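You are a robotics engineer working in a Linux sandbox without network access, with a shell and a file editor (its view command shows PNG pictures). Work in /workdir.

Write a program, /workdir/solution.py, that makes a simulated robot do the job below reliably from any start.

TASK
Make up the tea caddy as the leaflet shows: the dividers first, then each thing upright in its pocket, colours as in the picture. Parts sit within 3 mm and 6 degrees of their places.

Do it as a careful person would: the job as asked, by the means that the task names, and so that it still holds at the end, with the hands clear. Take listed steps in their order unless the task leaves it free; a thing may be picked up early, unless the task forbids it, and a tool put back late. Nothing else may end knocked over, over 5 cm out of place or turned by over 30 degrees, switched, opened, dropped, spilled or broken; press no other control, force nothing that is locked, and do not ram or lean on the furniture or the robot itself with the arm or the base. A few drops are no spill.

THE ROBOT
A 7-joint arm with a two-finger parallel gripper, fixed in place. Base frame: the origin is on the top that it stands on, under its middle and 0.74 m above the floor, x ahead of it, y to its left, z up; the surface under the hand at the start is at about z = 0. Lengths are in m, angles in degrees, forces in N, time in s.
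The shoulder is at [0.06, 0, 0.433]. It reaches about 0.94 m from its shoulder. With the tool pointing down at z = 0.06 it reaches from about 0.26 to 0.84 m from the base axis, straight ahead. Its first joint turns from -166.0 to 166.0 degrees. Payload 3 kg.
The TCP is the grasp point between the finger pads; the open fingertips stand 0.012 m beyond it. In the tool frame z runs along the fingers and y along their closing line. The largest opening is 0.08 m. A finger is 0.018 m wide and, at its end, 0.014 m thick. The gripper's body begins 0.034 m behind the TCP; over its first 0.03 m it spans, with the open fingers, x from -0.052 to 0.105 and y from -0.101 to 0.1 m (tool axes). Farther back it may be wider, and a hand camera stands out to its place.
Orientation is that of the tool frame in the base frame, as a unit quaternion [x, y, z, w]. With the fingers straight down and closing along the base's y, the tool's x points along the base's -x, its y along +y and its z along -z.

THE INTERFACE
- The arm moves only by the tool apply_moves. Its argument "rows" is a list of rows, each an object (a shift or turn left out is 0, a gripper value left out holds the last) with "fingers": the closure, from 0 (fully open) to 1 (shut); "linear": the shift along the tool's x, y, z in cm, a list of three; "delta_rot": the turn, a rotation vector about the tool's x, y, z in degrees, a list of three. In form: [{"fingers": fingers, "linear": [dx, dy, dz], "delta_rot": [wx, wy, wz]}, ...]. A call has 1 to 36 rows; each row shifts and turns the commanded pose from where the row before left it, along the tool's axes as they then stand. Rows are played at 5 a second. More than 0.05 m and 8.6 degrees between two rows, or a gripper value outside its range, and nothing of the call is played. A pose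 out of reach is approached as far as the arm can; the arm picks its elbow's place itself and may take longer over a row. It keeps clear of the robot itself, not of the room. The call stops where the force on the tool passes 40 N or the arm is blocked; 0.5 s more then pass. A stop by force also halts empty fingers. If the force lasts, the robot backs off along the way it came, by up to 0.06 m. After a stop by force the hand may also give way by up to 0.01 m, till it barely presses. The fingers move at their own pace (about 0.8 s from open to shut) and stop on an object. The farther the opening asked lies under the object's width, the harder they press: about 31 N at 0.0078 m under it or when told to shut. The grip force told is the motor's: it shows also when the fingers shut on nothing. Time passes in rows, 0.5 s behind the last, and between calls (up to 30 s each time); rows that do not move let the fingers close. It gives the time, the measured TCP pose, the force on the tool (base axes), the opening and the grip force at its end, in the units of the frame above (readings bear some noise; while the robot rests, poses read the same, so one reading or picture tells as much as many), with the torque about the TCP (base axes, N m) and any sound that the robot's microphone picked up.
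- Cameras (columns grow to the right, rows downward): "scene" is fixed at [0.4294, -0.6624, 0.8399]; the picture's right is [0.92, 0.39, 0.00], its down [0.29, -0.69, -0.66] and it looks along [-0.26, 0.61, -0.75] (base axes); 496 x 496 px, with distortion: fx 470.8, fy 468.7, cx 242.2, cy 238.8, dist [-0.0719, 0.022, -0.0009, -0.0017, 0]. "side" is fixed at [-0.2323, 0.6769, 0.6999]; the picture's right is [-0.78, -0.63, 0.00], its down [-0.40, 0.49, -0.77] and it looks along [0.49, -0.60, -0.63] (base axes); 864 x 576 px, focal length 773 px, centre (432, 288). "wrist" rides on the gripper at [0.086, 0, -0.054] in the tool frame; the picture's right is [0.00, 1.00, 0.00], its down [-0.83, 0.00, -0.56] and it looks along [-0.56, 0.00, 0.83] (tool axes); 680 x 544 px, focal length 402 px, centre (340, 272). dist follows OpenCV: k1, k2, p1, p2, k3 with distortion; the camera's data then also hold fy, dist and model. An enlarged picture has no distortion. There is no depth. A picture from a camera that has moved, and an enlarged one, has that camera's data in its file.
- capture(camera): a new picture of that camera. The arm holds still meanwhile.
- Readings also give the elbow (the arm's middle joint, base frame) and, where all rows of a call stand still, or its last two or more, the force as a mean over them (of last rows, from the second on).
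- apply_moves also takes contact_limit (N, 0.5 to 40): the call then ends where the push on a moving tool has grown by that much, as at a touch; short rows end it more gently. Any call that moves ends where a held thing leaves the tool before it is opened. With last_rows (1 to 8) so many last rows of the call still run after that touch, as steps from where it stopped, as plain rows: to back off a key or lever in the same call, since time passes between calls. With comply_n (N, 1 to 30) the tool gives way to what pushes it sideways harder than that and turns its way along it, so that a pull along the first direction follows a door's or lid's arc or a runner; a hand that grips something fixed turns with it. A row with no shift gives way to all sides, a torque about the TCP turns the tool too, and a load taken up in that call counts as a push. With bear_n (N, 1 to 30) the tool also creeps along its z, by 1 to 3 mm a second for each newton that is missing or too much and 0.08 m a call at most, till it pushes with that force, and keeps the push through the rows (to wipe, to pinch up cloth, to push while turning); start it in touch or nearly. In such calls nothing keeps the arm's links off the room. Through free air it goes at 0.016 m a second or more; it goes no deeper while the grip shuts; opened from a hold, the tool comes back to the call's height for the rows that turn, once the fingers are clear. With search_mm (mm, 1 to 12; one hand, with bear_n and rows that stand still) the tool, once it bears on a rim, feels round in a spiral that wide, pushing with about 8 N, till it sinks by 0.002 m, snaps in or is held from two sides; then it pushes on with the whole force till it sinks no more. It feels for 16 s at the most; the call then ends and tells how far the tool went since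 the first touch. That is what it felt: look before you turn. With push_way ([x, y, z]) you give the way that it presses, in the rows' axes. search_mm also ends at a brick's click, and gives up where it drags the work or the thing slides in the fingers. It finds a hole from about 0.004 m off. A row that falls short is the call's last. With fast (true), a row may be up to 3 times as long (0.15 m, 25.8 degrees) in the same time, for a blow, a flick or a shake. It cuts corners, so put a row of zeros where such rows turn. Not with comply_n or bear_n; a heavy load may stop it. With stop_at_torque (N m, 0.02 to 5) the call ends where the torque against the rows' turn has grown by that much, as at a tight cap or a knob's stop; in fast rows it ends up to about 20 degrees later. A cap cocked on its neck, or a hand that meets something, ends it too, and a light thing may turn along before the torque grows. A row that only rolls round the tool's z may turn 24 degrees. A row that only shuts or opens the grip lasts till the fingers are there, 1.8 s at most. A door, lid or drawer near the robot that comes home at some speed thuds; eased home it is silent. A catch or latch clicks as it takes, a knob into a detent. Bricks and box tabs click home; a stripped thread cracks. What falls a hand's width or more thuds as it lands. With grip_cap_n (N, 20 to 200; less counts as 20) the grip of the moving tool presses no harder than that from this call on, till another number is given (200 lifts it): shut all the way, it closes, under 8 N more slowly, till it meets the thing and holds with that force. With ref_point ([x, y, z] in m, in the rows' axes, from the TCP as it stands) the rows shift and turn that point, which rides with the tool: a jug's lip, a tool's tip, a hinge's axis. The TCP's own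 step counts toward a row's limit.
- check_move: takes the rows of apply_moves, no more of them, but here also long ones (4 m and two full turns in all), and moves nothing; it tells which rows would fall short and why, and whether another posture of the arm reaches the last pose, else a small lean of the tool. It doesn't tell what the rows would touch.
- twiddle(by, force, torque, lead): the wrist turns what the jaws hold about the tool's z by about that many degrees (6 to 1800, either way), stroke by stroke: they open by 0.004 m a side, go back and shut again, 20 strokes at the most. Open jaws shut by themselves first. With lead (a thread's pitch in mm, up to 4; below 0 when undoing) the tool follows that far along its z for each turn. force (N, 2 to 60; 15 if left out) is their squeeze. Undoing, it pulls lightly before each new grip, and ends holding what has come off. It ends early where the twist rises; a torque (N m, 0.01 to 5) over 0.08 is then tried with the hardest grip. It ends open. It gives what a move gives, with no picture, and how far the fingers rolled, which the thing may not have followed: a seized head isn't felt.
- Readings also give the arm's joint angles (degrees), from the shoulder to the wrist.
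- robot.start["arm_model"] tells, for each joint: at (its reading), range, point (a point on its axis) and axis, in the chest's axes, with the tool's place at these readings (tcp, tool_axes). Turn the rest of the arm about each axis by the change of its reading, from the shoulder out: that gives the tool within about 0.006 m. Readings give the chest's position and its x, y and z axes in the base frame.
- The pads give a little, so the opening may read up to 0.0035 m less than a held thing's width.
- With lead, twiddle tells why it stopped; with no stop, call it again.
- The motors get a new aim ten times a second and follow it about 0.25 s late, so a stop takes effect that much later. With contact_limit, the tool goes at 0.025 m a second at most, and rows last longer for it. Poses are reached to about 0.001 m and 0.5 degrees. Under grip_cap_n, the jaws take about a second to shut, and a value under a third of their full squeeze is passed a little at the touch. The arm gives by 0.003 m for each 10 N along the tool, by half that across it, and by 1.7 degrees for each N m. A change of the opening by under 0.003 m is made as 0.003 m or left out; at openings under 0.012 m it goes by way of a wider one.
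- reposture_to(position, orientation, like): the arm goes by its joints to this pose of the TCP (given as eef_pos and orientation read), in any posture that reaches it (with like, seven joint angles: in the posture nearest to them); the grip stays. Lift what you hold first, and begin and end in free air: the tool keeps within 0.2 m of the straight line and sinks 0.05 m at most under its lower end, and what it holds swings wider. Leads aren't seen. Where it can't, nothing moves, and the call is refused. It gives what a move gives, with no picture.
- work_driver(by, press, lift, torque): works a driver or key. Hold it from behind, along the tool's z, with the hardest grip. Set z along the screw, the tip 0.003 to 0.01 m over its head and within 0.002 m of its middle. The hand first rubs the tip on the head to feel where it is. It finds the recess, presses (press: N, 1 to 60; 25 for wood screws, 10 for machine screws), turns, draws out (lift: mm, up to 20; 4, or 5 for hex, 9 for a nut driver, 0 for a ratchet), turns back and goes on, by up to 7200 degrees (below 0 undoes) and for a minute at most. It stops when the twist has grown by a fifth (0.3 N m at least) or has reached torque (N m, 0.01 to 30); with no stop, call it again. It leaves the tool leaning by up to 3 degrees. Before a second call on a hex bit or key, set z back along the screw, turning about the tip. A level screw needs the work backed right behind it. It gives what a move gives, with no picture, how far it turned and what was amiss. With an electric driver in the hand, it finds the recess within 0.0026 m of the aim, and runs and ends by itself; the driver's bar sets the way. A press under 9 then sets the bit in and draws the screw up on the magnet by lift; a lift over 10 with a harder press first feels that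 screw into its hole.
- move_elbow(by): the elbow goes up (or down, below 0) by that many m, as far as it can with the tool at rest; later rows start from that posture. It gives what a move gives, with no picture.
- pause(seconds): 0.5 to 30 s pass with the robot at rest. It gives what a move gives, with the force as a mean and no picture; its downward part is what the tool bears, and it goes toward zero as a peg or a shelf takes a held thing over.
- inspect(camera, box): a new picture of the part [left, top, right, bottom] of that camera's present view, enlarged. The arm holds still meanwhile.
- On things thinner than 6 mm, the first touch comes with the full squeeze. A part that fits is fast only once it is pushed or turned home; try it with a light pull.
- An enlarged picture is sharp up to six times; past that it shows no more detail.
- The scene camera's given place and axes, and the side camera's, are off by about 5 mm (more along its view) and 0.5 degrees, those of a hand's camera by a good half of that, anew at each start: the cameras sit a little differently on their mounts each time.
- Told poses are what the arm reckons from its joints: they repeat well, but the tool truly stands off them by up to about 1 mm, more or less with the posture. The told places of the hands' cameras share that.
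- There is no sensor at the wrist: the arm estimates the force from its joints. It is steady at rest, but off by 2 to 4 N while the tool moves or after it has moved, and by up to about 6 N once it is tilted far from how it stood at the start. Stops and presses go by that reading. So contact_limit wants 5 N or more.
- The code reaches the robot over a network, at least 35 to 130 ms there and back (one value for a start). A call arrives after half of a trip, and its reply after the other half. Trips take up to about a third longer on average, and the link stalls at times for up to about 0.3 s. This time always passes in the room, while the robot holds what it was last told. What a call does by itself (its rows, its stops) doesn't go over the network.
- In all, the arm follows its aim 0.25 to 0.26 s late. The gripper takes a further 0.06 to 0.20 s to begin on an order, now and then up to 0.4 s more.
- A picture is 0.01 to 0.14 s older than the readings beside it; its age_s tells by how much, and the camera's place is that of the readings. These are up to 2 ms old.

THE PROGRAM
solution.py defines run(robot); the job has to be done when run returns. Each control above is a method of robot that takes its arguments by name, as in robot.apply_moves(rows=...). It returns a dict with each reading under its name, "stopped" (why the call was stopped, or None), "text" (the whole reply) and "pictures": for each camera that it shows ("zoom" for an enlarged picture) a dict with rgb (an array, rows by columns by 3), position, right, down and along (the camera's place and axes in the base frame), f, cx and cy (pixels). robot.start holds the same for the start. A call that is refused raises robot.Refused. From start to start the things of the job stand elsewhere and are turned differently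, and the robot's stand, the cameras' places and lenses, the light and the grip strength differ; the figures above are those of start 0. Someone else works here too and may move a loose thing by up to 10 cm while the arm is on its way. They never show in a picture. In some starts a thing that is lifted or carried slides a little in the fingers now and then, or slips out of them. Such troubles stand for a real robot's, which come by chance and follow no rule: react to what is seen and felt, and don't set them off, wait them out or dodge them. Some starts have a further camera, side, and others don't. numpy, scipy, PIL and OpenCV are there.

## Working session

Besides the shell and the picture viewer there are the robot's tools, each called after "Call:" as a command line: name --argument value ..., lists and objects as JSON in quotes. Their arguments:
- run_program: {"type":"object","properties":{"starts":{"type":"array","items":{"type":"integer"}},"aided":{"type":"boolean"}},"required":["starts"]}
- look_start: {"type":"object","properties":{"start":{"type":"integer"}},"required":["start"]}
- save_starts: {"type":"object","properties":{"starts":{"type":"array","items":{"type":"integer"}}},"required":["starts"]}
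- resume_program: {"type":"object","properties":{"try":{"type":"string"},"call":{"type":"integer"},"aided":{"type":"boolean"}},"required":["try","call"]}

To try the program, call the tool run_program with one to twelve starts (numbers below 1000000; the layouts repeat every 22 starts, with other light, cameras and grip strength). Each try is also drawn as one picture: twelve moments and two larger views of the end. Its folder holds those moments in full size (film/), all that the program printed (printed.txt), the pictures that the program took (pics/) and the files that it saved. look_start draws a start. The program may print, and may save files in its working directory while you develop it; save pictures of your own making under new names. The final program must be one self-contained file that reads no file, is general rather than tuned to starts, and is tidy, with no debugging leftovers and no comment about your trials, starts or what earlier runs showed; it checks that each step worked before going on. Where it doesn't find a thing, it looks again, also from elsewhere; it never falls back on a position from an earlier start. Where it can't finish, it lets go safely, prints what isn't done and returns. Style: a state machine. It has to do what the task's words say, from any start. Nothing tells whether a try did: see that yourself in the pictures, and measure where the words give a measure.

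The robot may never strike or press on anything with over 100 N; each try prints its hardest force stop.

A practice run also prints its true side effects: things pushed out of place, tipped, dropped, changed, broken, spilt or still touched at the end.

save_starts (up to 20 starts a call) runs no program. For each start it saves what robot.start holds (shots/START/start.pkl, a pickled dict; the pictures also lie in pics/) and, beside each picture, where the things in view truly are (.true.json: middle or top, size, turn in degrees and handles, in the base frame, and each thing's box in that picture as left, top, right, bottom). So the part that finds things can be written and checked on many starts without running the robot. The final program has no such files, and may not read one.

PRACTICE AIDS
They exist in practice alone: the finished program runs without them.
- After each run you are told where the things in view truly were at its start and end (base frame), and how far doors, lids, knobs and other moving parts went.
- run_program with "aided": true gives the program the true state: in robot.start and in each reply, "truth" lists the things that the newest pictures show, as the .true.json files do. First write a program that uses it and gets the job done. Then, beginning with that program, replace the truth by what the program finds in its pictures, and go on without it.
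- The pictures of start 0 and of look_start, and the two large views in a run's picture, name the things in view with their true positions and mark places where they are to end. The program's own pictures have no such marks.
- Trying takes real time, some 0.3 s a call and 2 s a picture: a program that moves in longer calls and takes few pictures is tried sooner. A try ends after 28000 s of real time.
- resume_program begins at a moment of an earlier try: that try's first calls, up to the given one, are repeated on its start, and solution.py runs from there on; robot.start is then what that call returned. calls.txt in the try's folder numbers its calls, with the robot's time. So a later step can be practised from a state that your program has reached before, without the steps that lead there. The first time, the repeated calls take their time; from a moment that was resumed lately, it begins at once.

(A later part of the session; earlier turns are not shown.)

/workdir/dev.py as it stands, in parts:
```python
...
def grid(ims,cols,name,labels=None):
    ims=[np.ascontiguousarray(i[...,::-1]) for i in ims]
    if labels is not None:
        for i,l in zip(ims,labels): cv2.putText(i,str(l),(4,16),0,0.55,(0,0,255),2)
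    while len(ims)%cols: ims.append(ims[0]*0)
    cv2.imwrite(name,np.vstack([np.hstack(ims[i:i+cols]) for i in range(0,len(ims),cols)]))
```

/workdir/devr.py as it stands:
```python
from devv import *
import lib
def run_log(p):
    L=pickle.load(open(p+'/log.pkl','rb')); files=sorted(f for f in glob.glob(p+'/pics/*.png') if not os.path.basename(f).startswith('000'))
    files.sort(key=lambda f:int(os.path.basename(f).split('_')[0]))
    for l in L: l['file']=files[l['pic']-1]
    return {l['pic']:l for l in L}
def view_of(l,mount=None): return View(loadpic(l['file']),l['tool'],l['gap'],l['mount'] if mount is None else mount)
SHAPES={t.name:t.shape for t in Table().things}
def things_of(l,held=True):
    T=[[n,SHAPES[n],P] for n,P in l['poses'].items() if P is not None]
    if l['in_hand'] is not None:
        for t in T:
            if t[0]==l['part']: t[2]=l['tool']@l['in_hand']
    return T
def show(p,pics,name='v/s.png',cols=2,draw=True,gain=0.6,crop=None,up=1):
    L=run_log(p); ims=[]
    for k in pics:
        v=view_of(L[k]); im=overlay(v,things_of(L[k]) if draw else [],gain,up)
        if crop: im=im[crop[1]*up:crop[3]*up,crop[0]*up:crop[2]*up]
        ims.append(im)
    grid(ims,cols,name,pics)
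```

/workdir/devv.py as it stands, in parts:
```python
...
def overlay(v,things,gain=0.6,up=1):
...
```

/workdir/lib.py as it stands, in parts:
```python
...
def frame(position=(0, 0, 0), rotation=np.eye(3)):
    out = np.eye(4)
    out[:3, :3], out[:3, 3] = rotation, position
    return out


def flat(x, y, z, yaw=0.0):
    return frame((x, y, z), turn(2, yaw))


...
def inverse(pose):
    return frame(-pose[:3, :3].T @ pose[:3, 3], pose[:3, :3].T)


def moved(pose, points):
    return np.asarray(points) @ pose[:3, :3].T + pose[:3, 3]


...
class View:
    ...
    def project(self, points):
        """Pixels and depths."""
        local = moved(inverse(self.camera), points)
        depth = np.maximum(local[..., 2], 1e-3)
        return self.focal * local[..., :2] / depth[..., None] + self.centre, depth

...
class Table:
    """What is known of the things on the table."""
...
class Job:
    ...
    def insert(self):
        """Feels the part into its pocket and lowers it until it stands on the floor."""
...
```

Call:
run_program --starts '[1,2,4,6,9,14]' --aided true

```text
start 1: the program ran to its end; ended at 675 s after 504 calls; force stops 0; side effects: none; picture: runs/020_start1/film.png
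truly, at the start (base frame, m): tea caddy middle [0.288, 0.046, 0.016], turned -85.0 degrees; long divider middle [0.39, 0.355, 0.015], turned -90.0 degrees; sugar pot lid middle [0.31, 0.285, 0.018], turned -90.0 degrees; short divider middle [0.34, 0.42, 0.015], turned -90.0 degrees; short divider middle [0.29, 0.42, 0.015], turned -90.0 degrees; purple coffee pod middle [0.242, -0.357, 0.02], turned 14.0 degrees; gold coffee pod middle [0.114, -0.304, 0.016], turned -79.0 degrees; teal coffee pod middle [0.298, -0.363, 0.02], turned 75.0 degrees; sugar pot middle [0.21, 0.285, 0.024], turned -90.0 degrees; pod block middle [0.21, 0.417, 0.021], turned -90.0 degrees; tea cup middle [0.245, -0.183, 0.035], turned 75.0 degrees; tea cup middle [0.273, -0.26, 0.035], turned -90.0 degrees; mint tea carton middle [0.37, -0.351, 0.036], turned -90.0 degrees; breakfast tea carton middle [0.335, -0.295, 0.036], turned 14.0 degrees; camomile tea carton middle [0.37, -0.159, 0.036], turned -90.0 degrees; jasmine tea carton middle [0.37, -0.223, 0.036], turned -90.0 degrees
truly, at the end (base frame, m): tea caddy middle [0.288, 0.046, 0.016], turned -85.0 degrees; long divider middle [0.295, 0.046, 0.021], turned 95.0 degrees; sugar pot lid middle [0.257, 0.042, 0.057], turned 95.0 degrees; short divider middle [0.283, 0.103, 0.021], turned 5.0 degrees; short divider middle [0.293, -0.012, 0.021], turned 5.0 degrees; purple coffee pod middle [0.324, 0.048, 0.044], turned 169.0 degrees; gold coffee pod middle [0.321, 0.083, 0.044], turned 151.0 degrees; teal coffee pod middle [0.327, 0.012, 0.044], turned -175.0 degrees; sugar pot middle [0.258, 0.042, 0.03], turned 95.0 degrees; pod block middle [0.324, 0.048, 0.027], turned -85.0 degrees; tea cup middle [0.253, 0.135, 0.041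], turned 140.0 degrees; tea cup middle [0.269, -0.049, 0.041], turned -145.0 degrees; mint tea carton middle [0.33, -0.029, 0.042], turned 95.0 degrees; breakfast tea carton middle [0.312, 0.157, 0.042], turned 95.0 degrees; camomile tea carton middle [0.316, 0.124, 0.042], turned -85.0 degrees; jasmine tea carton middle [0.333, -0.06, 0.042], turned 95.0 degrees
..............................................................
...................................................................................................
...................................................................................................
...................................................................................................
...................................................................................................
...................................................................................................
...................................................................................................
...................................................................................................
...................................................................................................
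...................................................................................................
...................................................................................................
...................................................................................................
...................................................................................................
...................................................................................................
...................................................................................................
...................................................................................................
...................................................................................................
...................................................................................................
...................................................................................................
...................................................................................................
...................................................................................................
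...................................................................................................
...................................................................................................
...................................................................................................
...................................................................................................

END calls 504 pics 175 t=675 cpu=80

start 2: the program ran to its end; ended at 673 s after 502 calls; force stops 0; side effects: none; picture: runs/020_start2/film.png
truly, at the start (base frame, m): tea caddy middle [0.241, 0.161, 0.016], turned -88.0 degrees; long divider middle [0.386, 0.471, 0.015], turned -87.0 degrees; sugar pot lid middle [0.31, 0.388, 0.018], turned -111.0 degrees; short divider middle [0.333, 0.533, 0.015], turned -87.0 degrees; short divider middle [0.283, 0.531, 0.015], turned -87.0 degrees; purple coffee pod middle [0.11, -0.192, 0.016], turned 124.0 degrees; gold coffee pod middle [0.186, -0.216, 0.02], turned -30.0 degrees; teal coffee pod middle [0.257, -0.264, 0.02], turned -141.0 degrees; sugar pot middle [0.21, 0.392, 0.024], turned -87.0 degrees; pod block middle [0.203, 0.524, 0.021], turned -87.0 degrees; tea cup middle [0.282, -0.047, 0.035], turned 20.0 degrees; tea cup middle [0.298, -0.173, 0.035], turned 9.0 degrees; mint tea carton middle [0.321, -0.244, 0.036], turned 0.0 degrees; breakfast tea carton middle [0.37, -0.187, 0.036], turned -90.0 degrees; camomile tea carton middle [0.37, -0.059, 0.036], turned -90.0 degrees; jasmine tea carton middle [0.37, -0.123, 0.036], turned -90.0 degrees
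truly, at the end (base frame, m): tea caddy middle [0.278, 0.163, 0.016], turned -88.0 degrees; long divider middle [0.285, 0.163, 0.021], turned 92.0 degrees; sugar pot lid middle [0.251, 0.162, 0.057], turned -88.0 degrees; short divider middle [0.275, 0.221, 0.021], turned 2.0 degrees; short divider middle [0.279, 0.105, 0.021], turned 2.0 degrees; purple coffee pod middle [0.311, 0.162, 0.044], turned 126.0 degrees; gold coffee pod middle [0.311, 0.198, 0.044], turned -58.0 degrees; teal coffee pod middle [0.313, 0.127, 0.044], turned -49.0 degrees; sugar pot middle [0.251, 0.162, 0.03], turned -88.0 degrees; pod block middle [0.312, 0.163, 0.027], turned -88.0 degrees; tea cup middle [0.248, 0.254, 0.041], turned 142.0 degrees; tea cup middle [0.252, 0.069, 0.041], turned -109.0 degrees; mint tea carton middle [0.314, 0.087, 0.042], turned -88.0 degrees; breakfast tea carton middle [0.308, 0.273, 0.042], turned -88.0 degrees; camomile tea carton middle [0.311, 0.24, 0.042], turned -88.0 degrees; jasmine tea carton middle [0.316, 0.056, 0.042], turned 92.0 degrees
..............................................................
...................................................................................................
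...................................................................................................
...................................................................................................
...................................................................................................
...................................................................................................
...................................................................................................
...................................................................................................
...................................................................................................
...................................................................................................
...................................................................................................
...................................................................................................
...................................................................................................
...................................................................................................
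...................................................................................................
...................................................................................................
...................................................................................................
...................................................................................................
...................................................................................................
...................................................................................................
...................................................................................................
...................................................................................................
...................................................................................................
...................................................................................................
...................................................................................................

END calls 502 pics 175 t=673 cpu=86

start 4: the program ran to its end; ended at 622 s after 467 calls; force stops 0; side effects: none; picture: runs/020_start4/film.png
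truly, at the start (base frame, m): tea caddy middle [0.295, 0.043, 0.016], turned -83.0 degrees; long divider middle [0.39, 0.355, 0.015], turned -90.0 degrees; sugar pot lid middle [0.308, 0.273, 0.018], turned -177.0 degrees; short divider middle [0.34, 0.42, 0.015], turned -90.0 degrees; short divider middle [0.29, 0.42, 0.015], turned -90.0 degrees; purple coffee pod middle [0.19, -0.255, 0.02], turned -90.0 degrees; gold coffee pod middle [0.271, -0.351, 0.02], turned -65.0 degrees; teal coffee pod middle [0.113, -0.303, 0.016], turned 11.0 degrees; sugar pot middle [0.21, 0.285, 0.024], turned -90.0 degrees; pod block middle [0.21, 0.417, 0.021], turned -90.0 degrees; tea cup middle [0.273, -0.17, 0.035], turned -90.0 degrees; tea cup middle [0.261, -0.241, 0.035], turned -5.0 degrees; mint tea carton middle [0.373, -0.34, 0.036], turned -123.0 degrees; breakfast tea carton middle [0.206, -0.336, 0.036], turned 31.0 degrees; camomile tea carton middle [0.37, -0.159, 0.036], turned -90.0 degrees; jasmine tea carton middle [0.37, -0.223, 0.036], turned -90.0 degrees
truly, at the end (base frame, m): tea caddy middle [0.295, 0.043, 0.016], turned -83.0 degrees; long divider middle [0.302, 0.044, 0.021], turned -83.0 degrees; sugar pot lid middle [0.269, 0.04, 0.057], turned 97.0 degrees; short divider middle [0.288, 0.101, 0.021], turned 7.0 degrees; short divider middle [0.302, -0.014, 0.021], turned 7.0 degrees; purple coffee pod middle [0.33, 0.048, 0.044], turned -9.0 degrees; gold coffee pod middle [0.327, 0.084, 0.044], turned -118.0 degrees; teal coffee pod middle [0.334, 0.012, 0.044], turned 92.0 degrees; sugar pot middle [0.269, 0.04, 0.03], turned -83.0 degrees; pod block middle [0.33, 0.048, 0.027], turned -83.0 degrees; tea cup middle [0.257, 0.132, 0.041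], turned -8.0 degrees; tea cup middle [0.279, -0.052, 0.041], turned 16.0 degrees; mint tea carton middle [0.339, -0.028, 0.042], turned 97.0 degrees; breakfast tea carton middle [0.316, 0.156, 0.042], turned 97.0 degrees; camomile tea carton middle [0.321, 0.125, 0.042], turned 97.0 degrees; jasmine tea carton middle [0.343, -0.06, 0.042], turned -83.0 degrees
..............................................................
...................................................................................................
...................................................................................................
...................................................................................................
...................................................................................................
...................................................................................................
...................................................................................................
...................................................................................................
...................................................................................................
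...................................................................................................
...................................................................................................
...................................................................................................
...................................................................................................
...................................................................................................
...................................................................................................
...................................................................................................
...................................................................................................
...................................................................................................
...................................................................................................
...................................................................................................
...................................................................................................
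...................................................................................................
...................................................................................................
...................................................................................................
...................................................................................................

END calls 467 pics 165 t=622 cpu=82

start 6: the program ran to its end; ended at 664 s after 505 calls; force stops 0; side effects: none; picture: runs/020_start6/film.png
truly, at the start (base frame, m): tea caddy middle [0.261, -0.252, 0.016], turned -92.0 degrees; long divider middle [0.39, 0.055, 0.015], turned -90.0 degrees; sugar pot lid middle [0.31, -0.015, 0.018], turned -90.0 degrees; short divider middle [0.34, 0.12, 0.015], turned -90.0 degrees; short divider middle [0.29, 0.12, 0.015], turned -90.0 degrees; purple coffee pod middle [0.19, -0.555, 0.02], turned -90.0 degrees; gold coffee pod middle [0.19, -0.655, 0.02], turned -90.0 degrees; teal coffee pod middle [0.118, -0.678, 0.016], turned 148.0 degrees; sugar pot middle [0.21, -0.015, 0.024], turned -90.0 degrees; pod block middle [0.21, 0.117, 0.021], turned -90.0 degrees; tea cup middle [0.229, -0.449, 0.035], turned 92.0 degrees; tea cup middle [0.273, -0.56, 0.035], turned -90.0 degrees; mint tea carton middle [0.347, -0.644, 0.036], turned 22.0 degrees; breakfast tea carton middle [0.257, -0.629, 0.036], turned 69.0 degrees; camomile tea carton middle [0.37, -0.459, 0.036], turned -90.0 degrees; jasmine tea carton middle [0.37, -0.523, 0.036], turned -90.0 degrees
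truly, at the end (base frame, m): tea caddy middle [0.287, -0.252, 0.016], turned -92.0 degrees; long divider middle [0.294, -0.253, 0.021], turned -92.0 degrees; sugar pot lid middle [0.26, -0.25, 0.057], turned -93.0 degrees; short divider middle [0.29, -0.194, 0.021], turned -2.0 degrees; short divider middle [0.285, -0.31, 0.021], turned -2.0 degrees; purple coffee pod middle [0.322, -0.254, 0.044], turned -33.0 degrees; gold coffee pod middle [0.323, -0.218, 0.044], turned -93.0 degrees; teal coffee pod middle [0.32, -0.289, 0.044], turned -121.0 degrees; sugar pot middle [0.26, -0.251, 0.03], turned 88.0 degrees; pod block middle [0.321, -0.254, 0.027], turned 87.0 degrees; tea cup middle [0.264, -0.158, 0.041], turned -59.0 degrees; tea cup middle [0.256, -0.344, 0.041], turned -62.0 degrees; mint tea carton middle [0.319, -0.329, 0.042], turned -92.0 degrees; breakfast tea carton middle [0.327, -0.144, 0.042], turned 88.0 degrees; camomile tea carton middle [0.325, -0.177, 0.042], turned -92.0 degrees; jasmine tea carton middle [0.318, -0.361, 0.042], turned -92.0 degrees
..............................................................
...................................................................................................
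...................................................................................................
...................................................................................................
...................................................................................................
...................................................................................................
...................................................................................................
...................................................................................................
...................................................................................................
...................................................................................................
...................................................................................................
...................................................................................................
...................................................................................................
...................................................................................................
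...................................................................................................
...................................................................................................
...................................................................................................
...................................................................................................
...................................................................................................
...................................................................................................
...................................................................................................
...................................................................................................
...................................................................................................
...................................................................................................
...................................................................................................

END calls 505 pics 178 t=664 cpu=76

start 9: the program ran to its end; ended at 825 s after 622 calls; force stops 0; side effects: none; picture: runs/020_start9/film.png
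truly, at the start (base frame, m): tea caddy middle [0.315, -0.056, 0.016], turned 81.0 degrees; long divider middle [0.381, 0.274, 0.015], turned -87.0 degrees; sugar pot lid middle [0.305, 0.2, 0.018], turned -87.0 degrees; short divider middle [0.327, 0.336, 0.015], turned -87.0 degrees; short divider middle [0.277, 0.333, 0.015], turned -87.0 degrees; purple coffee pod middle [0.112, -0.423, 0.016], turned -156.0 degrees; gold coffee pod middle [0.298, -0.438, 0.02], turned 92.0 degrees; teal coffee pod middle [0.127, -0.492, 0.016], turned 158.0 degrees; sugar pot middle [0.205, 0.194, 0.024], turned -87.0 degrees; pod block middle [0.198, 0.326, 0.021], turned -87.0 degrees; tea cup middle [0.273, -0.27, 0.035], turned -90.0 degrees; tea cup middle [0.273, -0.36, 0.035], turned -90.0 degrees; mint tea carton middle [0.178, -0.409, 0.036], turned -14.0 degrees; breakfast tea carton middle [0.38, -0.434, 0.036], turned 159.0 degrees; camomile tea carton middle [0.37, -0.259, 0.036], turned -90.0 degrees; jasmine tea carton middle [0.37, -0.323, 0.036], turned -90.0 degrees
truly, at the end (base frame, m): tea caddy middle [0.314, -0.057, 0.016], turned 81.0 degrees; long divider middle [0.306, -0.055, 0.021], turned -99.0 degrees; sugar pot lid middle [0.338, -0.062, 0.057], turned -98.0 degrees; short divider middle [0.305, -0.114, 0.021], turned 171.0 degrees; short divider middle [0.324, 0.001, 0.021], turned 171.0 degrees; purple coffee pod middle [0.28, -0.051, 0.044], turned -61.0 degrees; gold coffee pod middle [0.275, -0.086, 0.044], turned 173.0 degrees; teal coffee pod middle [0.286, -0.016, 0.044], turned -106.0 degrees; sugar pot middle [0.338, -0.062, 0.03], turned 82.0 degrees; pod block middle [0.28, -0.051, 0.027], turned -99.0 degrees; tea cup middle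 [0.326, -0.153, 0.041], turned -39.0 degrees; tea cup middle [0.357, 0.031, 0.041], turned -12.0 degrees; mint tea carton middle [0.292, 0.026, 0.042], turned -100.0 degrees; breakfast tea carton middle [0.263, -0.157, 0.042], turned 81.0 degrees; camomile tea carton middle [0.268, -0.126, 0.042], turned -99.0 degrees; jasmine tea carton middle [0.298, 0.057, 0.042], turned -99.0 degrees
.............................................................
...................................................................................................
...................................................................................................
...................................................................................................
...................................................................................................
...................................................................................................
...................................................................................................
...................................................................................................
...................................................................................................
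...................................................................................................
...................................................................................................
...................................................................................................
...................................................................................................
...................................................................................................
...................................................................................................
...................................................................................................
...................................................................................................
...................................................................................................
...................................................................................................
...................................................................................................
...................................................................................................
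...................................................................................................
...................................................................................................
...................................................................................................
...................................................................................................

END calls 622 pics 228 t=825 cpu=102

start 14: the program ran to its end; ended at 643 s after 486 calls; force stops 0; side effects: none; picture: runs/020_start14/film.png
truly, at the start (base frame, m): tea caddy middle [0.28, -0.073, 0.016], turned -130.0 degrees; long divider middle [0.598, 0.046, 0.015], turned -135.0 degrees; sugar pot lid middle [0.492, 0.035, 0.019], turned -123.0 degrees; short divider middle [0.608, 0.127, 0.015], turned -135.0 degrees; short divider middle [0.573, 0.163, 0.015], turned -135.0 degrees; purple coffee pod middle [-0.043, -0.208, 0.016], turned -131.0 degrees; gold coffee pod middle [0.035, -0.389, 0.02], turned 70.0 degrees; teal coffee pod middle [-0.002, -0.272, 0.02], turned 158.0 degrees; sugar pot middle [0.421, 0.124, 0.024], turned -135.0 degrees; pod block middle [0.514, 0.217, 0.021], turned -135.0 degrees; tea cup middle [0.144, -0.243, 0.035], turned -135.0 degrees; tea cup middle [0.093, -0.327, 0.035], turned -60.0 degrees; mint tea carton middle [0.074, -0.442, 0.036], turned -162.0 degrees; breakfast tea carton middle [0.129, -0.394, 0.036], turned -135.0 degrees; camomile tea carton middle [0.22, -0.303, 0.036], turned -135.0 degrees; jasmine tea carton middle [0.175, -0.349, 0.036], turned -135.0 degrees
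truly, at the end (base frame, m): tea caddy middle [0.31, -0.097, 0.016], turned -129.0 degrees; long divider middle [0.316, -0.102, 0.021], turned 51.0 degrees; sugar pot lid middle [0.288, -0.08, 0.057], turned -129.0 degrees; short divider middle [0.274, -0.142, 0.021], turned -39.0 degrees; short divider middle [0.346, -0.052, 0.021], turned -39.0 degrees; purple coffee pod middle [0.337, -0.119, 0.044], turned -80.0 degrees; gold coffee pod middle [0.359, -0.092, 0.044], turned 135.0 degrees; teal coffee pod middle [0.314, -0.147, 0.044], turned -135.0 degrees; sugar pot middle [0.288, -0.079, 0.03], turned 51.0 degrees; pod block middle [0.337, -0.119, 0.027], turned 51.0 degrees; tea cup middle [0.348, -0.008, 0.041], turned -54.0 degrees; tea cup middle [0.23, -0.152, 0.041], turned -69.0 degrees; mint tea carton middle [0.288, -0.177, 0.042], turned -129.0 degrees; breakfast tea carton middle [0.405, -0.035, 0.042], turned -129.0 degrees; camomile tea carton middle [0.385, -0.06, 0.042], turned -129.0 degrees; jasmine tea carton middle [0.268, -0.203, 0.042], turned 51.0 degrees
..............................................................
...................................................................................................
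...................................................................................................
...................................................................................................
...................................................................................................
...................................................................................................
...................................................................................................
...................................................................................................
...................................................................................................
...................................................................................................
...................................................................................................
...................................................................................................
...................................................................................................
...................................................................................................
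...................................................................................................
...................................................................................................
...................................................................................................
...................................................................................................
...................................................................................................
...................................................................................................
...................................................................................................
...................................................................................................
...................................................................................................
...................................................................................................
...................................................................................................

END calls 486 pics 173 t=643 cpu=82
```

```bash
cd /workdir; python3 summ.py runs/020* | cut -c1-200
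```

```text
== runs/020_start1
   ALIGN green carton #338 |  p114 held sup [0.4 0.41 0.43 0.27 0.42 0.41 0.18 0.18] gap 47.1 d [-0.98 -0.41 0.19 0.12 -0.04 -0.17] err [-0.69 0.65 -1.39] yaw 0.05 tilt 0.06/0 was [-0.97, -0.42, 0.22,
   ALIGN sugar pot #365 |  p124 caddy sup [0.42 0.41] len 1322 moved [-0.18 0.61 -0.02 -0.09] err [-0.58 -0.82 -0.94] yaw 0.16 tilt 0.19/0
   RELEASE lid #401 |  p137 sugar pot sup [0.43 0.47] len 282 moved [-2.92 -2.02 -0.02 -0.26] err [-3.08 -3.58 -0.76] yaw -0.01 tilt 0.29/0
   RELEASE lid #401 > lid: not in its place 
   ALIGN lid #420 |  p144 caddy sup [0.44 0.46] len 1812 moved [ 0.19 -0.23 0.45 -0.05] err [-0.85 -1.63 -0.35] yaw 0.20 tilt 0.36/0
   INSERT lid #424 |  p151 held sup [0.66 0.68] gap 17.1 d [ 1.4 -0.77 0.08 0.77 2.56 -1.23] err [-0.99 -1.03 -0.98] yaw 0.27 tilt 2.62/3 was [0.77, -0.13, -0.17, -0.1, 0.08, -0.24]
   INSERT lid #424 circles 1.2@4.8 1.8@4.8 2.4@4.2 3.0@3.6
   ALIGN left cup #455 |  p159 caddy sup [0.43 0.43] len 1377 moved [-0. -0.05 -0.12 -0.12] err [-0.2 -1.52 0.06] yaw 0.22 tilt 0.10/0
   RELEASE left cup #464 |  p162 caddy sup [0.45 0.44] len 1831 moved [ 0.16 -0.14 -0.01 0.14] err [-0.03 -1.69 0.05] yaw 0.35 tilt 0.14/0
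    insp sugar pot sup 0.48 len 594 off [ 0.67 -3.23 -0.39 0.79 0.56 0.09]
    insp sugar pot sup 0.51 len 602 off [ 0.72 -2.75 -0.66 2.04 0.61 -0.05]
    insp lid sup 0.72 len 400 off [ 2.25 -1.17 -0.5 2.58 -0.25 -0.2 ]
    insp sugar pot sup 0.43 len 602 off [ 0.57 -3.11 -0.42 1.06 0.61 -0.04]
   The tea caddy is made up. 
   FINAL BAD sugar pot 3.3 mm 0 deg tilt 0; lid 4.2 mm 0 deg tilt 0 worst 4.2 
   END calls 504 pics 175 t=675 cpu=80 refused 12
== runs/020_start14
   purple pod None
   FIND  #23 t=31 cpu=23
   plan caddy grip [ 0. 64. 32.] yaw 360 lean 12 cost 169 spot
   SLIDE caddy #53 t=92 cpu=26
   INSERT long divider #77 circles 1.2@19.8
   INSERT right divider #138 circles 1.2@19.8
   RELEASE right cup #473 |  p170 right cup sup [0.45 0.45] len 383 moved [ 0.24 -0.31 0.27 -0. ] err [ 0.63 1. -0.61] yaw 0.00 tilt 0.13/0
    insp left divider sup 0.41 len 145 off [-0.14 -2.5 -0.24 1.76 0.14 0.05]
   The tea caddy is made up. 
   FINAL OK worst 1.7 
   END calls 486 pics 173 t=643 cpu=82 refused 3
== runs/020_start2
   right divider None  facing 0.0
   FIND  #24 t=35 cpu=23
   plan caddy grip [ 0. 64. 32.] yaw 360 lean 12 cost 130 spot
   SLIDE caddy #40 t=77 cpu=25
   APPROACH right divider #103 |  p33 right divider sup [0.7 0.77] len 289 moved [ 2.22 -0.59 0.22 -0.01] err [-0.86 0.63 -2.4 ] yaw -0.10 tilt 0.02/0
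   ALIGN red carton #258 |  p89 caddy sup [0.39 0.4 ] len 1486 moved [-0.21 0.11 0.56 0.03] err [-1.91 -0.18 -0.41] yaw -0.14 tilt 0.20/0
   plan green carton grip [ 0.  0. 65.] yaw 90 lean -0 cost 262 spot
    insp sugar pot sup 0.36 len 591 off [-1.43 2.42 -0.15 0.61 -1.03 0.53]
    insp long divider sup 0.31 len 520 off [-0.46 -0.43 -0.06 -1. -0.03 -0.2 ]
    insp sugar pot sup 0.30 len 622 off [-0.43 2.37 -0.51 0.5 0.07 0.28]
    insp sugar pot sup 0.41 len 591 off [-1.21 2.55 0.24 0.65 -0.82 0.47]
    insp lid sup 0.54 len 387 off [-2.34 0.16 0.01 1.22 -0.01 -0. ]
   The tea caddy is made up. 
   FINAL BAD purple pod 2.8 mm 0 deg tilt 0 worst 2.8 
   END calls 502 pics 175 t=673 cpu=86 refused 2
== runs/020_start4
   teal pod None
   FIND  #23 t=29 cpu=22
   RELEASE teal pod #238 |  p82 pod block sup [0.45 0.46] len 464 moved [ 0.07 0.63 0. -0.18] err [-0.31 1.24 -0.72] yaw -0.59 tilt 0.20/0
   ALIGN yellow carton #283 |  p99 held sup [0.35 0.37 0.38 0.26 0.37 0.27 0.16 0.19] gap 47.5 d [-0.56 -0.5 0.62 0.28 -0.11 -0.02] err [-0.61 0.22 -1.55] yaw -0.18 tilt 0.07/0 was [-0.54, -0.48, 0.63
   ALIGN lid #392 |  p138 held sup [0.21 0.74] gap 16.8 d [ 0.4 -0.29 3.63 -0.19 0.24 -2.72] err [-0.15 1.6 0.26] yaw 0.01 tilt 0.53/1 was [0.08, -0.43, -0.22, 0.05, -0.17, -0.29]
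   ALIGN lid #392 |  p139 caddy sup [0.47 0.47] len 1506 moved [ 0.12 -0.18 -0.16 0.03] err [-0.02 2.01 -0.86] yaw 0.01 tilt 0.01/0
    insp sugar pot sup 0.57 len 483 off [0.9 3.02 0.12 2.11 0.36 0.19]
    insp sugar pot sup 0.60 len 483 off [ 0.69 2.75 -0.31 1.86 0.4 0.14]
    insp sugar pot sup 0.56 len 483 off [ 0.57 2.95 -0.15 2.16 0.61 0.05]
   The tea caddy is made up. 
   FINAL OK worst 2.4 
   END calls 467 pics 165 t=622 cpu=82 refused 6
== runs/020_start6
   gold pod None
   teal pod None
   red carton None
   green carton None
   FIND  #23 t=30 cpu=20
   plan caddy grip [ 0. 64. 32.] yaw 360 lean -0 cost 35 spot
   SLIDE caddy #45 t=77 cpu=22
   GRASP long divider #55 |  p19 held sup [0.54 0.67] gap 4.5 d [ 0.18 -0.43 0.26 0.33 0.43 -0.06] err [-0.22 0.5 -1.41] yaw -0.06 tilt 0.29/0 was [-0.3, -0.38, -0.95, 0.22, 0.18, -0.07]
   ALIGN long divider #63 |  p21 caddy sup [0.44 0.44] len 921 moved [-0.24 0.31 -0.17 0.01] err [ 0.55 0.74 -0.8 ] yaw -0.19 tilt 0.07/0
   ALIGN right divider #121 |  p42 held sup [0.75 0.93] gap 4.3 d [-0.01 -0.35 0.62 0.1 0.58 0.09] err [1.55 1.13 0.94] yaw -0.11 tilt 0.26/2 was [-0.31, -0.31, -0.55, 0.09, 0.26, 0.03]
   RELEASE pod block #158 |  p55 caddy sup [0.44 0.44] len 1454 moved [ 0.38 0.32 -0.19 0.12] err [ 0.86 1.05 -0.51] yaw -0.19 tilt 0.31/0
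   ALIGN gold pod #203 |  p72 caddy sup [0.47 0.47] len 1378 moved [ 0.08 0.02 -0.07 -0.03] err [ 1.15 1.6 -0.7 ] yaw -0.16 tilt 0.16/0
   ALIGN red carton #259 |  p91 caddy sup [0.41 0.41] len 1085 moved [ 0.21 -0.95 -0.66 0.01] err [ 0.65 0.07 -1.13] yaw -0.18 tilt 0.17/0
   ALIGN red carton #259 |  p92 caddy sup [0.39 0.38] len 1065 moved [-0.29 -0.26 0.21 -0.02] err [ 0.38 -0.16 -0.93] yaw -0.21 tilt 0.18/0
   plan green carton grip [ 0.  0. 65.] yaw 270 lean -0 cost 188 spot
   ALIGN left cup #456 |  p161 caddy sup [0.47 0.47] len 1361 moved [-0.56 0.05 -0.13 -0.12] err [ 0.55 1.33 -0.66] yaw -0.23 tilt 0.19/0
   ALIGN left cup #456 |  p162 caddy sup [0.4 0.4] len 1293 moved [-0.16 0.19 0.04 -0.13] err [ 0.4 1.53 -0.62] yaw -0.37 tilt 0.17/0
   RELEASE left cup #465 |  p165 caddy sup [0.45 0.45] len 1308 moved [-0.12 -0.15 -0.19 0.08] err [ 0.27 1.35 -0.81] yaw -0.29 tilt 0.25/0
    insp long divider sup 0.35 len 504 off [-0.14 -0.15 -0.01 0.17 -0.07 -0.03]
    insp yellow carton sup 0.81 len 163 off [ 0.37 2.28 0.49 2.27 0.33 -0.26]
    insp green carton sup 0.78 len 159 off [-0.85 2.24 0.19 2. 0.04 0.62]
    insp long divider sup 0.19 len 529 off [-0.09 0.25 -0.02 0.63 -0.02 0.33]
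   The tea caddy is made up. 
   FINAL OK worst 1.6 
   END calls 505 pics 178 t=664 cpu=76 refused 5
== runs/020_start9
   GRASP left divider #60 |  p22 held sup [0.72 0.89] gap 4.4 d [-0.32 -0.08 -1.73 -0.49 -1.53 -0.15] err [-1.81 -0.99 2. ] yaw 0.51 tilt 1.53/0 was None
   INSERT left divider #73 |  p33 held sup [0.6 0.59] gap 4.4 d [-0.56 -0.13 -1.91 -0.51 -2.58 0.02] err [-1.89 0.91 1.91] yaw -0.11 tilt 1.43/0 was [-0.25, -0.15, -1.73, -0.42, -1.52, -0.11]
   INSERT left divider #73 circles 1.2@0.4 1.8@0.4 2.4@-0.2 3.0@-0.8
   INSERT left divider #97 |  p44 held sup [0.63 0.6 ] gap 4.4 d [-0.65 -0.21 -1.99 -0.32 -3.18 -0.02] err [-1.63 0.13 1.75] yaw -0.15 tilt 0.97/0 was [-0.45, -0.25, -1.86, -0.26, -2.45, -0.05]
   INSERT left divider #97 circles 1.2@0.3 1.8@0.3 2.4@-0.3 3.0@-0.9
   INSERT left divider #121 |  p55 held sup [0.6 0.57] gap 4.4 d [-0.77 -0.23 -2.14 -0.26 -3.8 -0. ] err [-1.98 0.6 1.59] yaw -0.14 tilt 1.10/0 was [-0.56, -0.26, -1.99, -0.2, -3.03, -0.06]
   INSERT left divider #121 circles 1.2@0.3 1.8@0.3 2.4@-0.3 3.0@-0.9
   INSERT left divider #145 |  p66 held sup [0.61 0.57] gap 4.4 d [-0.86 -0.23 -2.29 -0.21 -4.19 -0.04] err [-2.22 0.39 1.58] yaw -0.20 tilt 0.88/0 was [-0.68, -0.24, -2.17, -0.16, -3.53, -0.08]
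   INSERT left divider #145 > left divider: it does not go in 
   INSERT left divider #145 circles 1.2@0.4 1.8@0.4 2.4@-0.2 3.0@-0.8
   ALIGN teal pod #339 |  p128 held sup [0.8 0.91] gap 31.7 d [-0.22 -0.15 -0.65 -0.06 -2.4 0.1 ] err [-1.73 -1.04 -0.52] yaw 0.00 tilt 2.43/0 was [-0.47, -0.12, -0.44, -0.04, -0.03, 0.1]
   ALIGN green carton #454 |  p169 held sup [0.36 0.38 0.4 0.24 0.27 0.37 0.15 0.18] gap 47.1 d [-1.1 -0.49 0.77 0.26 -0.01 -0.02] err [-2.42 -2.46 -0.59] yaw 0.49 tilt 0.39/0 was [-1.0, -0.41, 0.78, 
   ALIGN sugar pot #481 |  p179 held sup [0.37 0.39 0.1 0.16 0.27 0.16 0.09 0.14] gap 73.8 d [-0.67 -0.3 0.25 0.05 -0.18 -0.22] err [-0.08 -0.7 -0.86] yaw -0.22 tilt 0.25/0 was [-0.93, -0.22, 0.39, 0.
   ALIGN lid #508 |  p188 sugar pot sup [0.46 0.58] len 280 moved [-2.4 -6.89 0.03 -0. ] err [-4.78 -6.89 -0.04] yaw -0.19 tilt 0.27/0
   INSERT lid #512 |  p194 held sup [0.73 0.74] gap 16.8 d [-0.81 0.54 -0.25 -0.07 -3.29 -0.25] err [-1.84 -0.09 -0.05] yaw -0.66 tilt 3.60/4 was [0.19, -0.08, 0.31, -0.06, 0.28, 0.13]
   INSERT lid #512 circles 1.2@4.8 1.8@4.8
   ALIGN lid #525 |  p196 sugar pot sup [0.53 0.57] len 215 moved [-0.96 2.88 -0. 0.78] err [-3.51 -4.42 -0.24] yaw -0.35 tilt 0.07/0
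   ALIGN lid #525 |  p197 held sup [0.75 0.78] gap 16.8 d [-0.68 -0.17 0.37 -0.24 -3.81 -0.77] err [-2.1 0.23 -0.01] yaw -0.19 tilt 0.24/1 was [-1.29, 0.19, 0.27, -0.22, -3.83, -0.68]
   ALIGN lid #525 |  p197 caddy sup [0.47 0.47] len 1756 moved [-0.13 -0.11 0.23 0.01] err [-2.37 0.04 -0. ] yaw -0.25 tilt 0.19/0
   ALIGN lid #525 |  p197 sugar pot sup [0.34 0.5 ] len 300 moved [ 1.79 4.01 -0.01 0.16] err [-1.85 -0.45 -0.02] yaw -0.18 tilt 0.19/0
   APPROACH right cup #569 |  p213 right cup sup [0.05 0.06] len 407 moved [0. 0. 0. 0.] err [21.78 45.68 -0.71] yaw 0.00 tilt 0.04/0
   APPROACH right cup #569 > right cup: not where it was 
   FIND  #575 t=761 cpu=89
    insp sugar pot sup 0.53 len 611 off [-1.85 2.21 -0.15 -0.76 -0.74 1.25]
    insp sugar pot sup 0.54 len 631 off [-1.66 2.4 0.82 -0.85 -0.83 1.32]
    insp blue carton sup 0.31 len 70 off [ 0.6 -0.65 0. -0.16 -0.03 -0.02]
    insp sugar pot sup 0.55 len 603 off [-1.99 2.21 -0.31 -0.79 -0.41 1.2 ]
   The tea caddy is made up. 
   FINAL BAD sugar pot 3.0 mm 1 deg tilt 0; lid 3.0 mm 1 deg tilt 0 worst 3.0 
   END calls 622 pics 228 t=825 cpu=102 refused 9
```

```bash
cd /workdir && cat > offs.py <<'EOF'
# usage: python3 offs.py runs/020*  -> true offsets of the parts in the caddy frame: first seen in place, and at the end
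import sys,pickle,numpy as np
sys.path.insert(0,'/workdir')
from lib import *
TRUE_NAME = {'red': 'breakfast tea carton', 'yellow': 'camomile tea carton', 'green': 'mint tea carton', 'blue': 'jasmine tea carton', 'gold': 'gold coffee pod', 'purple': 'purple coffee pod', 'teal': 'teal coffee pod', 'long': 'long divider', 'pod': 'pod block', 'sugar': 'sugar pot', 'lid': 'sugar pot lid', 'caddy': 'tea caddy'}
def true_name(n):
    w = n.split(); return TRUE_NAME.get(w[0]) or ('tea cup' if w[-1] == 'cup' else 'short divider')
T=Table()
def nominal(p): return frame() if p is T.caddy else nominal(p.holder) @ p.place
def offsets(truth):
    c=[t for t in truth if t['name']=='tea caddy']
    if not c: return {}
    C=flat(*c[0]['centre'][:2],c[0]['centre'][2]-0.016,c[0]['yaw']); out={}
    for p in T.parts:
        mid=moved(nominal(p),p.shape.size*Z/2)
        d=[moved(inverse(C),t['centre'])-mid for t in truth if t['name']==true_name(p.name)]
        if d:
            d=min(d,key=np.linalg.norm)*1000
            if np.linalg.norm(d)<8: out[p.name]=d
    return out
if __name__=='__main__':
    print(' '*12,' '.join('%-10s'%p.name[:10] for p in T.parts))
    for d in sys.argv[1:]:
        L=pickle.load(open(d+'/log.pkl','rb')); first={}; last={}
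        for l in L:
            for n,o in offsets(l['truth'] or []).items():
                if l['in_hand'] is None or l['part']!=n: first.setdefault(n,o); last[n]=o
        for tag,D in (('first',first),('last',last)):
            print('%-6s%-6s'%(d.split('start')[-1],tag),' '.join('%4.1f,%4.1f '%tuple(D[p.name][:2]) if p.name in D else ' '*10 for p in T.parts))
EOF
python3 offs.py runs/018* runs/019_start0 runs/019_start7 runs/020*; grep -h "sugar pot sup\|^[A-Z]* lid\|^RELEASE sugar" runs/020_start{1,2,4}/printed.txt | cut -c1-150
```

```text
             long divid left divid right divi pod block  purple pod gold pod   teal pod   red carton yellow car blue carto green cart sugar pot  lid        left cup   right cup 
8     first   0.5,-0.4  -0.1,-0.1  -0.8,-1.0   0.6,-0.6   0.7,-1.6  -1.9,-1.3  -0.8,-1.2   1.0,-0.2   0.3,-1.0   0.2,-1.1  -1.0,-0.4  -0.1, 0.2  -0.1, 0.2  -0.6, 0.7  -0.6,-0.4 
8     last   -0.5,-0.5  -0.1,-0.1  -0.8,-1.0  -0.3,-1.7  -1.4,-0.8  -1.9,-1.3  -1.8,-1.3   1.0,-0.2   0.3,-1.0   0.2,-1.1  -1.0,-0.4  -0.1, 0.2  -0.1, 0.2  -0.6, 0.7  -0.6,-0.4 
0     first   0.4, 0.5  -0.0, 1.0   0.1, 1.0  -0.2, 0.3   0.8,-0.7  -0.7, 1.2   0.4, 0.4  -0.6, 1.0  -0.5, 0.3   0.2,-0.4  -0.9, 0.3   0.6, 1.2   0.6, 1.2   0.3, 1.1  -0.1,-0.6 
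0     last    0.4, 0.5  -0.0, 1.0   0.1, 1.0   0.8, 0.3   0.8,-0.7  -0.7, 1.2   0.4, 0.4  -0.6, 1.0  -0.5, 0.3   0.2,-0.4  -0.9, 0.3   0.6, 1.2   0.6, 1.2   0.3, 1.1  -0.1,-0.6 
7     first  -1.3, 0.5  -0.0,-0.0   0.0, 0.0  -0.2, 0.3   1.8, 0.3   1.2, 1.1   0.3, 0.5   0.4, 0.5   1.6,-0.4  -0.8, 0.0   0.0,-0.0  -0.1, 1.2  -0.1, 1.2  -0.4,-0.0   0.3,-0.5 
7     last   -0.2,-0.5   1.0, 0.0   0.0, 0.0   0.8, 0.3   0.8, 0.3   1.2, 1.1   0.3, 0.5   0.4, 0.5   1.6,-0.4  -0.8, 0.0   0.0,-0.0  -0.1, 1.2  -0.1, 1.2  -0.4,-0.0   0.3,-0.5 
1     first   0.7, 0.5  -0.2, 0.1   0.3, 0.9   1.1, 0.3   0.1, 1.4   0.5, 1.4   1.8, 1.1   0.2,-1.2   1.5,-0.1   0.8, 0.8   1.6, 0.6   0.6, 0.1   0.6, 0.1   1.0, 0.1   0.2, 0.0 
1     last    0.6,-0.5   0.8,-0.0   0.2,-0.1   1.1, 1.3   1.1, 1.3   1.5, 1.3   1.8, 1.1   0.2,-1.2   1.5,-0.1   0.8, 0.8   1.6, 0.6   1.4,-3.0   1.3,-4.0   1.0, 0.1   0.2, 0.0 
14    first   0.1, 0.3  -0.4,-1.0  -0.4, 0.3   0.9, 0.7   0.1, 0.1   0.1, 1.0   0.8,-0.2   0.7, 0.1   0.8, 0.3  -0.5, 0.1  -0.8,-1.5  -0.1,-1.2   0.6,-0.5  -0.3, 0.8   0.3,-0.3 
14    last    0.1, 0.3   0.4,-0.3  -0.4, 0.3   0.1, 0.1   0.1, 0.1   0.8, 0.2   0.8,-0.2   0.7, 0.1   0.8, 0.3   0.1,-0.7  -0.8,-1.5  -0.1,-1.2   0.6,-0.5  -0.3, 0.8   0.3,-0.3 
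2     first   0.3, 0.5  -0.1,-1.0   1.0,-1.1   0.2,-0.7   2.2,-1.8   1.7,-0.5   1.7,-1.0  -0.2,-0.9   1.0, 0.9  -0.4,-0.5   0.4,-1.4   0.1, 0.2   0.1, 0.2   0.8, 0.4   0.3,-2.0 
2     last    0.2,-0.5  -0.1,-1.0  -0.0,-1.0   1.2,-0.8   2.2,-1.8   1.7,-0.5   1.7,-1.0  -0.2,-0.9   1.0, 0.9  -0.4,-0.5   0.4,-1.4   0.1, 0.2   0.1, 0.2   0.8, 0.4   0.3,-2.0 
4     first  -1.1,-0.3  -0.4, 0.1  -0.6, 0.0  -0.7, 0.6  -0.7, 0.6  -1.3, 2.0   0.0, 0.2  -0.9,-0.1  -1.4, 1.0  -0.6, 0.3  -1.0, 0.3  -0.2, 1.1  -0.2, 1.1  -0.2, 0.4  -0.4,-0.2 
4     last   -0.1,-0.4  -0.4, 0.1  -0.6, 0.0  -0.7, 0.6  -0.7, 0.6  -1.3, 2.0   0.0, 0.2  -0.9,-0.1  -1.4, 1.0  -0.6, 0.3  -1.0, 0.3  -0.2, 1.1  -0.2, 1.1  -0.2, 0.4  -0.4,-0.2 
6     first   0.7, 0.5  -0.1, 1.0  -0.0, 1.0  -0.2,-0.7  -0.2, 0.3   0.3, 0.0   0.3,-0.5  -0.6, 1.5   0.5, 0.6  -0.8, 0.0  -1.0,-0.1  -0.1, 0.2  -1.1, 0.2  -0.4, 1.0   0.3,-0.5 
6     last    0.8,-0.5  -0.1, 1.0   0.0, 0.0   0.8,-0.7   0.8, 0.3   0.3, 0.0   0.3,-0.5  -0.6, 1.5   0.5, 0.6  -0.8, 0.0  -1.0,-0.1  -0.1, 0.2  -1.1, 0.2  -0.4, 1.0   0.3,-0.5 
9     first  -0.1,-0.4   1.3, 0.1   0.9,-0.8   0.6,-0.2   0.8,-1.2  -0.1,-1.9   0.6,-0.7   2.0,-0.0   1.5,-0.1   1.4,-1.1   1.7,-0.0   0.1, 0.9  -1.2, 2.8  -0.2, 0.4   0.9,-1.5 
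9     last    0.7, 0.7   0.3,-0.0   0.9,-0.8   0.6,-0.2   0.6,-0.2   0.8,-0.8   0.6,-0.7   2.0,-0.0   1.5,-0.1   1.4,-1.1   1.7,-0.0  -1.2, 2.8  -1.2, 2.8  -0.2, 0.4   0.9,-1.5 
   p118 sugar pot sup [0.58 0.58] len 821 moved [-0.04 -0.46  0.07 -0.03] err [-0.14 -1.23 -1.06] yaw 0.10 tilt 0.27/0
   p119 sugar pot sup [0.5  0.49] len 672 moved [-0.3   0.15  0.06 -0.08] err [-0.38 -1.08 -1.  ] yaw 0.02 tilt 0.11/0
RELEASE sugar pot #374 t=496 cpu=53 
   p127 sugar pot sup [0.57 0.57] len 697 moved [ 0.6  -0.28  0.21  0.03] err [-0.28 -0.66 -0.65] yaw 0.19 tilt 0.53/0
APPROACH lid #377 t=499 cpu=55 
GRASP lid #383 t=508 cpu=55 
CARRY lid #389 t=514 cpu=55 
ALIGN lid #392 t=521 cpu=56 
   p133 sugar pot sup [0.46 0.45] len 481 moved [-0.28 -0.41 -0.    0.17] err [-0.26 -1.42 -0.9 ] yaw 0.26 tilt 0.27/0
   p134 sugar pot sup [0.22 0.32] len 194 moved [0. 0. 0. 0.] err [-0.16 -1.56 -0.75] yaw 0.25 tilt 0.29/0
INSERT lid #396 t=525 cpu=57 
RELEASE lid #401 t=530 cpu=57 
   p137 sugar pot sup [0.43 0.47] len 282 moved [-2.92 -2.02 -0.02 -0.26] err [-3.08 -3.58 -0.76] yaw -0.01 tilt 0.29/0
CHOOSE lid #405 t=534 cpu=57 
APPROACH lid #405 t=534 cpu=58 
GRASP lid #412 t=547 cpu=59 
CARRY lid #418 t=553 cpu=59 
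ALIGN lid #420 t=555 cpu=59 
   p143 sugar pot sup [0.49 0.5 ] len 276 moved [-0.66  1.7   0.01  0.12] err [-4.46 -1.59 -0.73] yaw 0.28 tilt 0.35/0
   p144 sugar pot sup [0.31 0.32] len 191 moved [0. 0. 0. 0.] err [-4.38 -1.82 -0.39] yaw 0.23 tilt 0.36/0
INSERT lid #424 t=559 cpu=61 
RELEASE lid #438 t=578 cpu=61 
   p152 sugar pot sup [0.45 0.44] len 228 moved [0.41 0.72 0.   0.02] err [-0.97 -0.1  -0.38] yaw 0.25 tilt 0.36/0
CHOOSE lid #441 t=581 cpu=61 
     insp sugar pot sup 0.48 len 594 off [ 0.67 -3.23 -0.39  0.79  0.56  0.09]
     insp sugar pot sup 0.51 len 602 off [ 0.72 -2.75 -0.66  2.04  0.61 -0.05]
     insp sugar pot sup 0.43 len 602 off [ 0.57 -3.11 -0.42  1.06  0.61 -0.04]
   p133 sugar pot sup [0.66 0.65] len 821 moved [-0.25 -0.35 -0.34 -0.16] err [-1.68  0.09 -0.88] yaw -0.18 tilt 0.18/0
   p134 sugar pot sup [0.61 0.61] len 671 moved [-0.39  0.35 -0.3   0.06] err [-2.03  0.43 -1.18] yaw -0.12 tilt 0.27/0
RELEASE sugar pot #407 t=542 cpu=61 
   p142 sugar pot sup [0.5 0.5] len 701 moved [ 0.66 -0.53  0.41  0.16] err [-1.37 -0.29 -0.27] yaw 0.00 tilt 0.57/0
APPROACH lid #410 t=545 cpu=62 
GRASP lid #417 t=555 cpu=62 
CARRY lid #423 t=561 cpu=62 
ALIGN lid #426 t=566 cpu=63 
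   p148 sugar pot sup [0.29 0.29] len 386 moved [0. 0. 0. 0.] err [-1.12 -0.03 -0.6 ] yaw 0.07 tilt 0.18/0
   p149 sugar pot sup [0.15 0.18] len 228 moved [0. 0. 0. 0.] err [-0.73  0.13 -0.96] yaw 0.03 tilt 0.10/0
INSERT lid #430 t=569 cpu=64 
RELEASE lid #435 t=574 cpu=64 
   p152 sugar pot sup [0.15 0.16] len 160 moved [0. 0. 0. 0.] err [-0.73  0.13 -0.96] yaw 0.03 tilt 0.10/0
CHOOSE lid #438 t=577 cpu=64 
     insp sugar pot sup 0.36 len 591 off [-1.43  2.42 -0.15  0.61 -1.03  0.53]
     insp sugar pot sup 0.30 len 622 off [-0.43  2.37 -0.51  0.5   0.07  0.28]
     insp sugar pot sup 0.41 len 591 off [-1.21  2.55  0.24  0.65 -0.82  0.47]
   p123 sugar pot sup [0.66 0.66] len 821 moved [-0.86 -0.7  -0.24 -0.06] err [-0.71  1.42 -1.03] yaw 0.08 tilt 0.14/0
   p124 sugar pot sup [0.59 0.59] len 663 moved [-0.18 -0.36 -0.48  0.05] err [-0.88  1.07 -1.51] yaw 0.13 tilt 0.16/0
RELEASE sugar pot #375 t=497 cpu=58 
   p132 sugar pot sup [0.6  0.59] len 689 moved [ 1.06  0.13 -0.29 -0.06] err [ 0.01  1.72 -0.57] yaw -0.27 tilt 0.69/0
APPROACH lid #378 t=500 cpu=59 
GRASP lid #384 t=510 cpu=59 
CARRY lid #390 t=515 cpu=60 
ALIGN lid #392 t=518 cpu=60 
   p138 sugar pot sup [0.5 0.5] len 330 moved [-0.31 -0.26 -0.    0.2 ] err [ 0.02  1.93 -0.71] yaw -0.06 tilt 0.04/0
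   p139 sugar pot sup [0.2  0.23] len 264 moved [0. 0. 0. 0.] err [ 0.15  1.75 -0.86] yaw -0.03 tilt 0.01/0
INSERT lid #396 t=522 cpu=61 
RELEASE lid #401 t=527 cpu=61 
   p142 sugar pot sup [0.12 0.14] len 144 moved [0. 0. 0. 0.] err [ 0.15  1.75 -0.86] yaw -0.03 tilt 0.01/0
CHOOSE lid #404 t=529 cpu=61 
     insp sugar pot sup 0.57 len 483 off [0.9  3.02 0.12 2.11 0.36 0.19]
     insp sugar pot sup 0.60 len 483 off [ 0.69  2.75 -0.31  1.86  0.4   0.14]
     insp sugar pot sup 0.56 len 483 off [ 0.57  2.95 -0.15  2.16  0.61  0.05]
```

```bash
cd /workdir && python3 - <<'EOF'
from devr import *
L=run_log('runs/020_start9'); v=view_of(L[188]); a=overlay(v,[],0.7,1); b=overlay(v,[t for t in things_of(L[188]) if t[0] in('sugar pot','lid')],0.7,1)
L=run_log('runs/020_start4'); k=max(L); v=view_of(L[k]); 
P=L[k]['poses']['sugar pot']; c=v.project(P[:3,3][None])[0][0].astype(int); 
cr=lambda im:im[max(0,(c[1]-68)*4):(c[1]+68)*4,max(0,(c[0]-85)*4):(c[0]+85)*4]
d=cr(overlay(v,[],0.7,4)); e=cr(overlay(v,[t for t in things_of(L[k]) if t[0] in('sugar pot','lid')],0.7,4))
grid([a,b,d,e],2,'v/s.png',[1,2,3,4])
EOF
```

```text
(no output)
```

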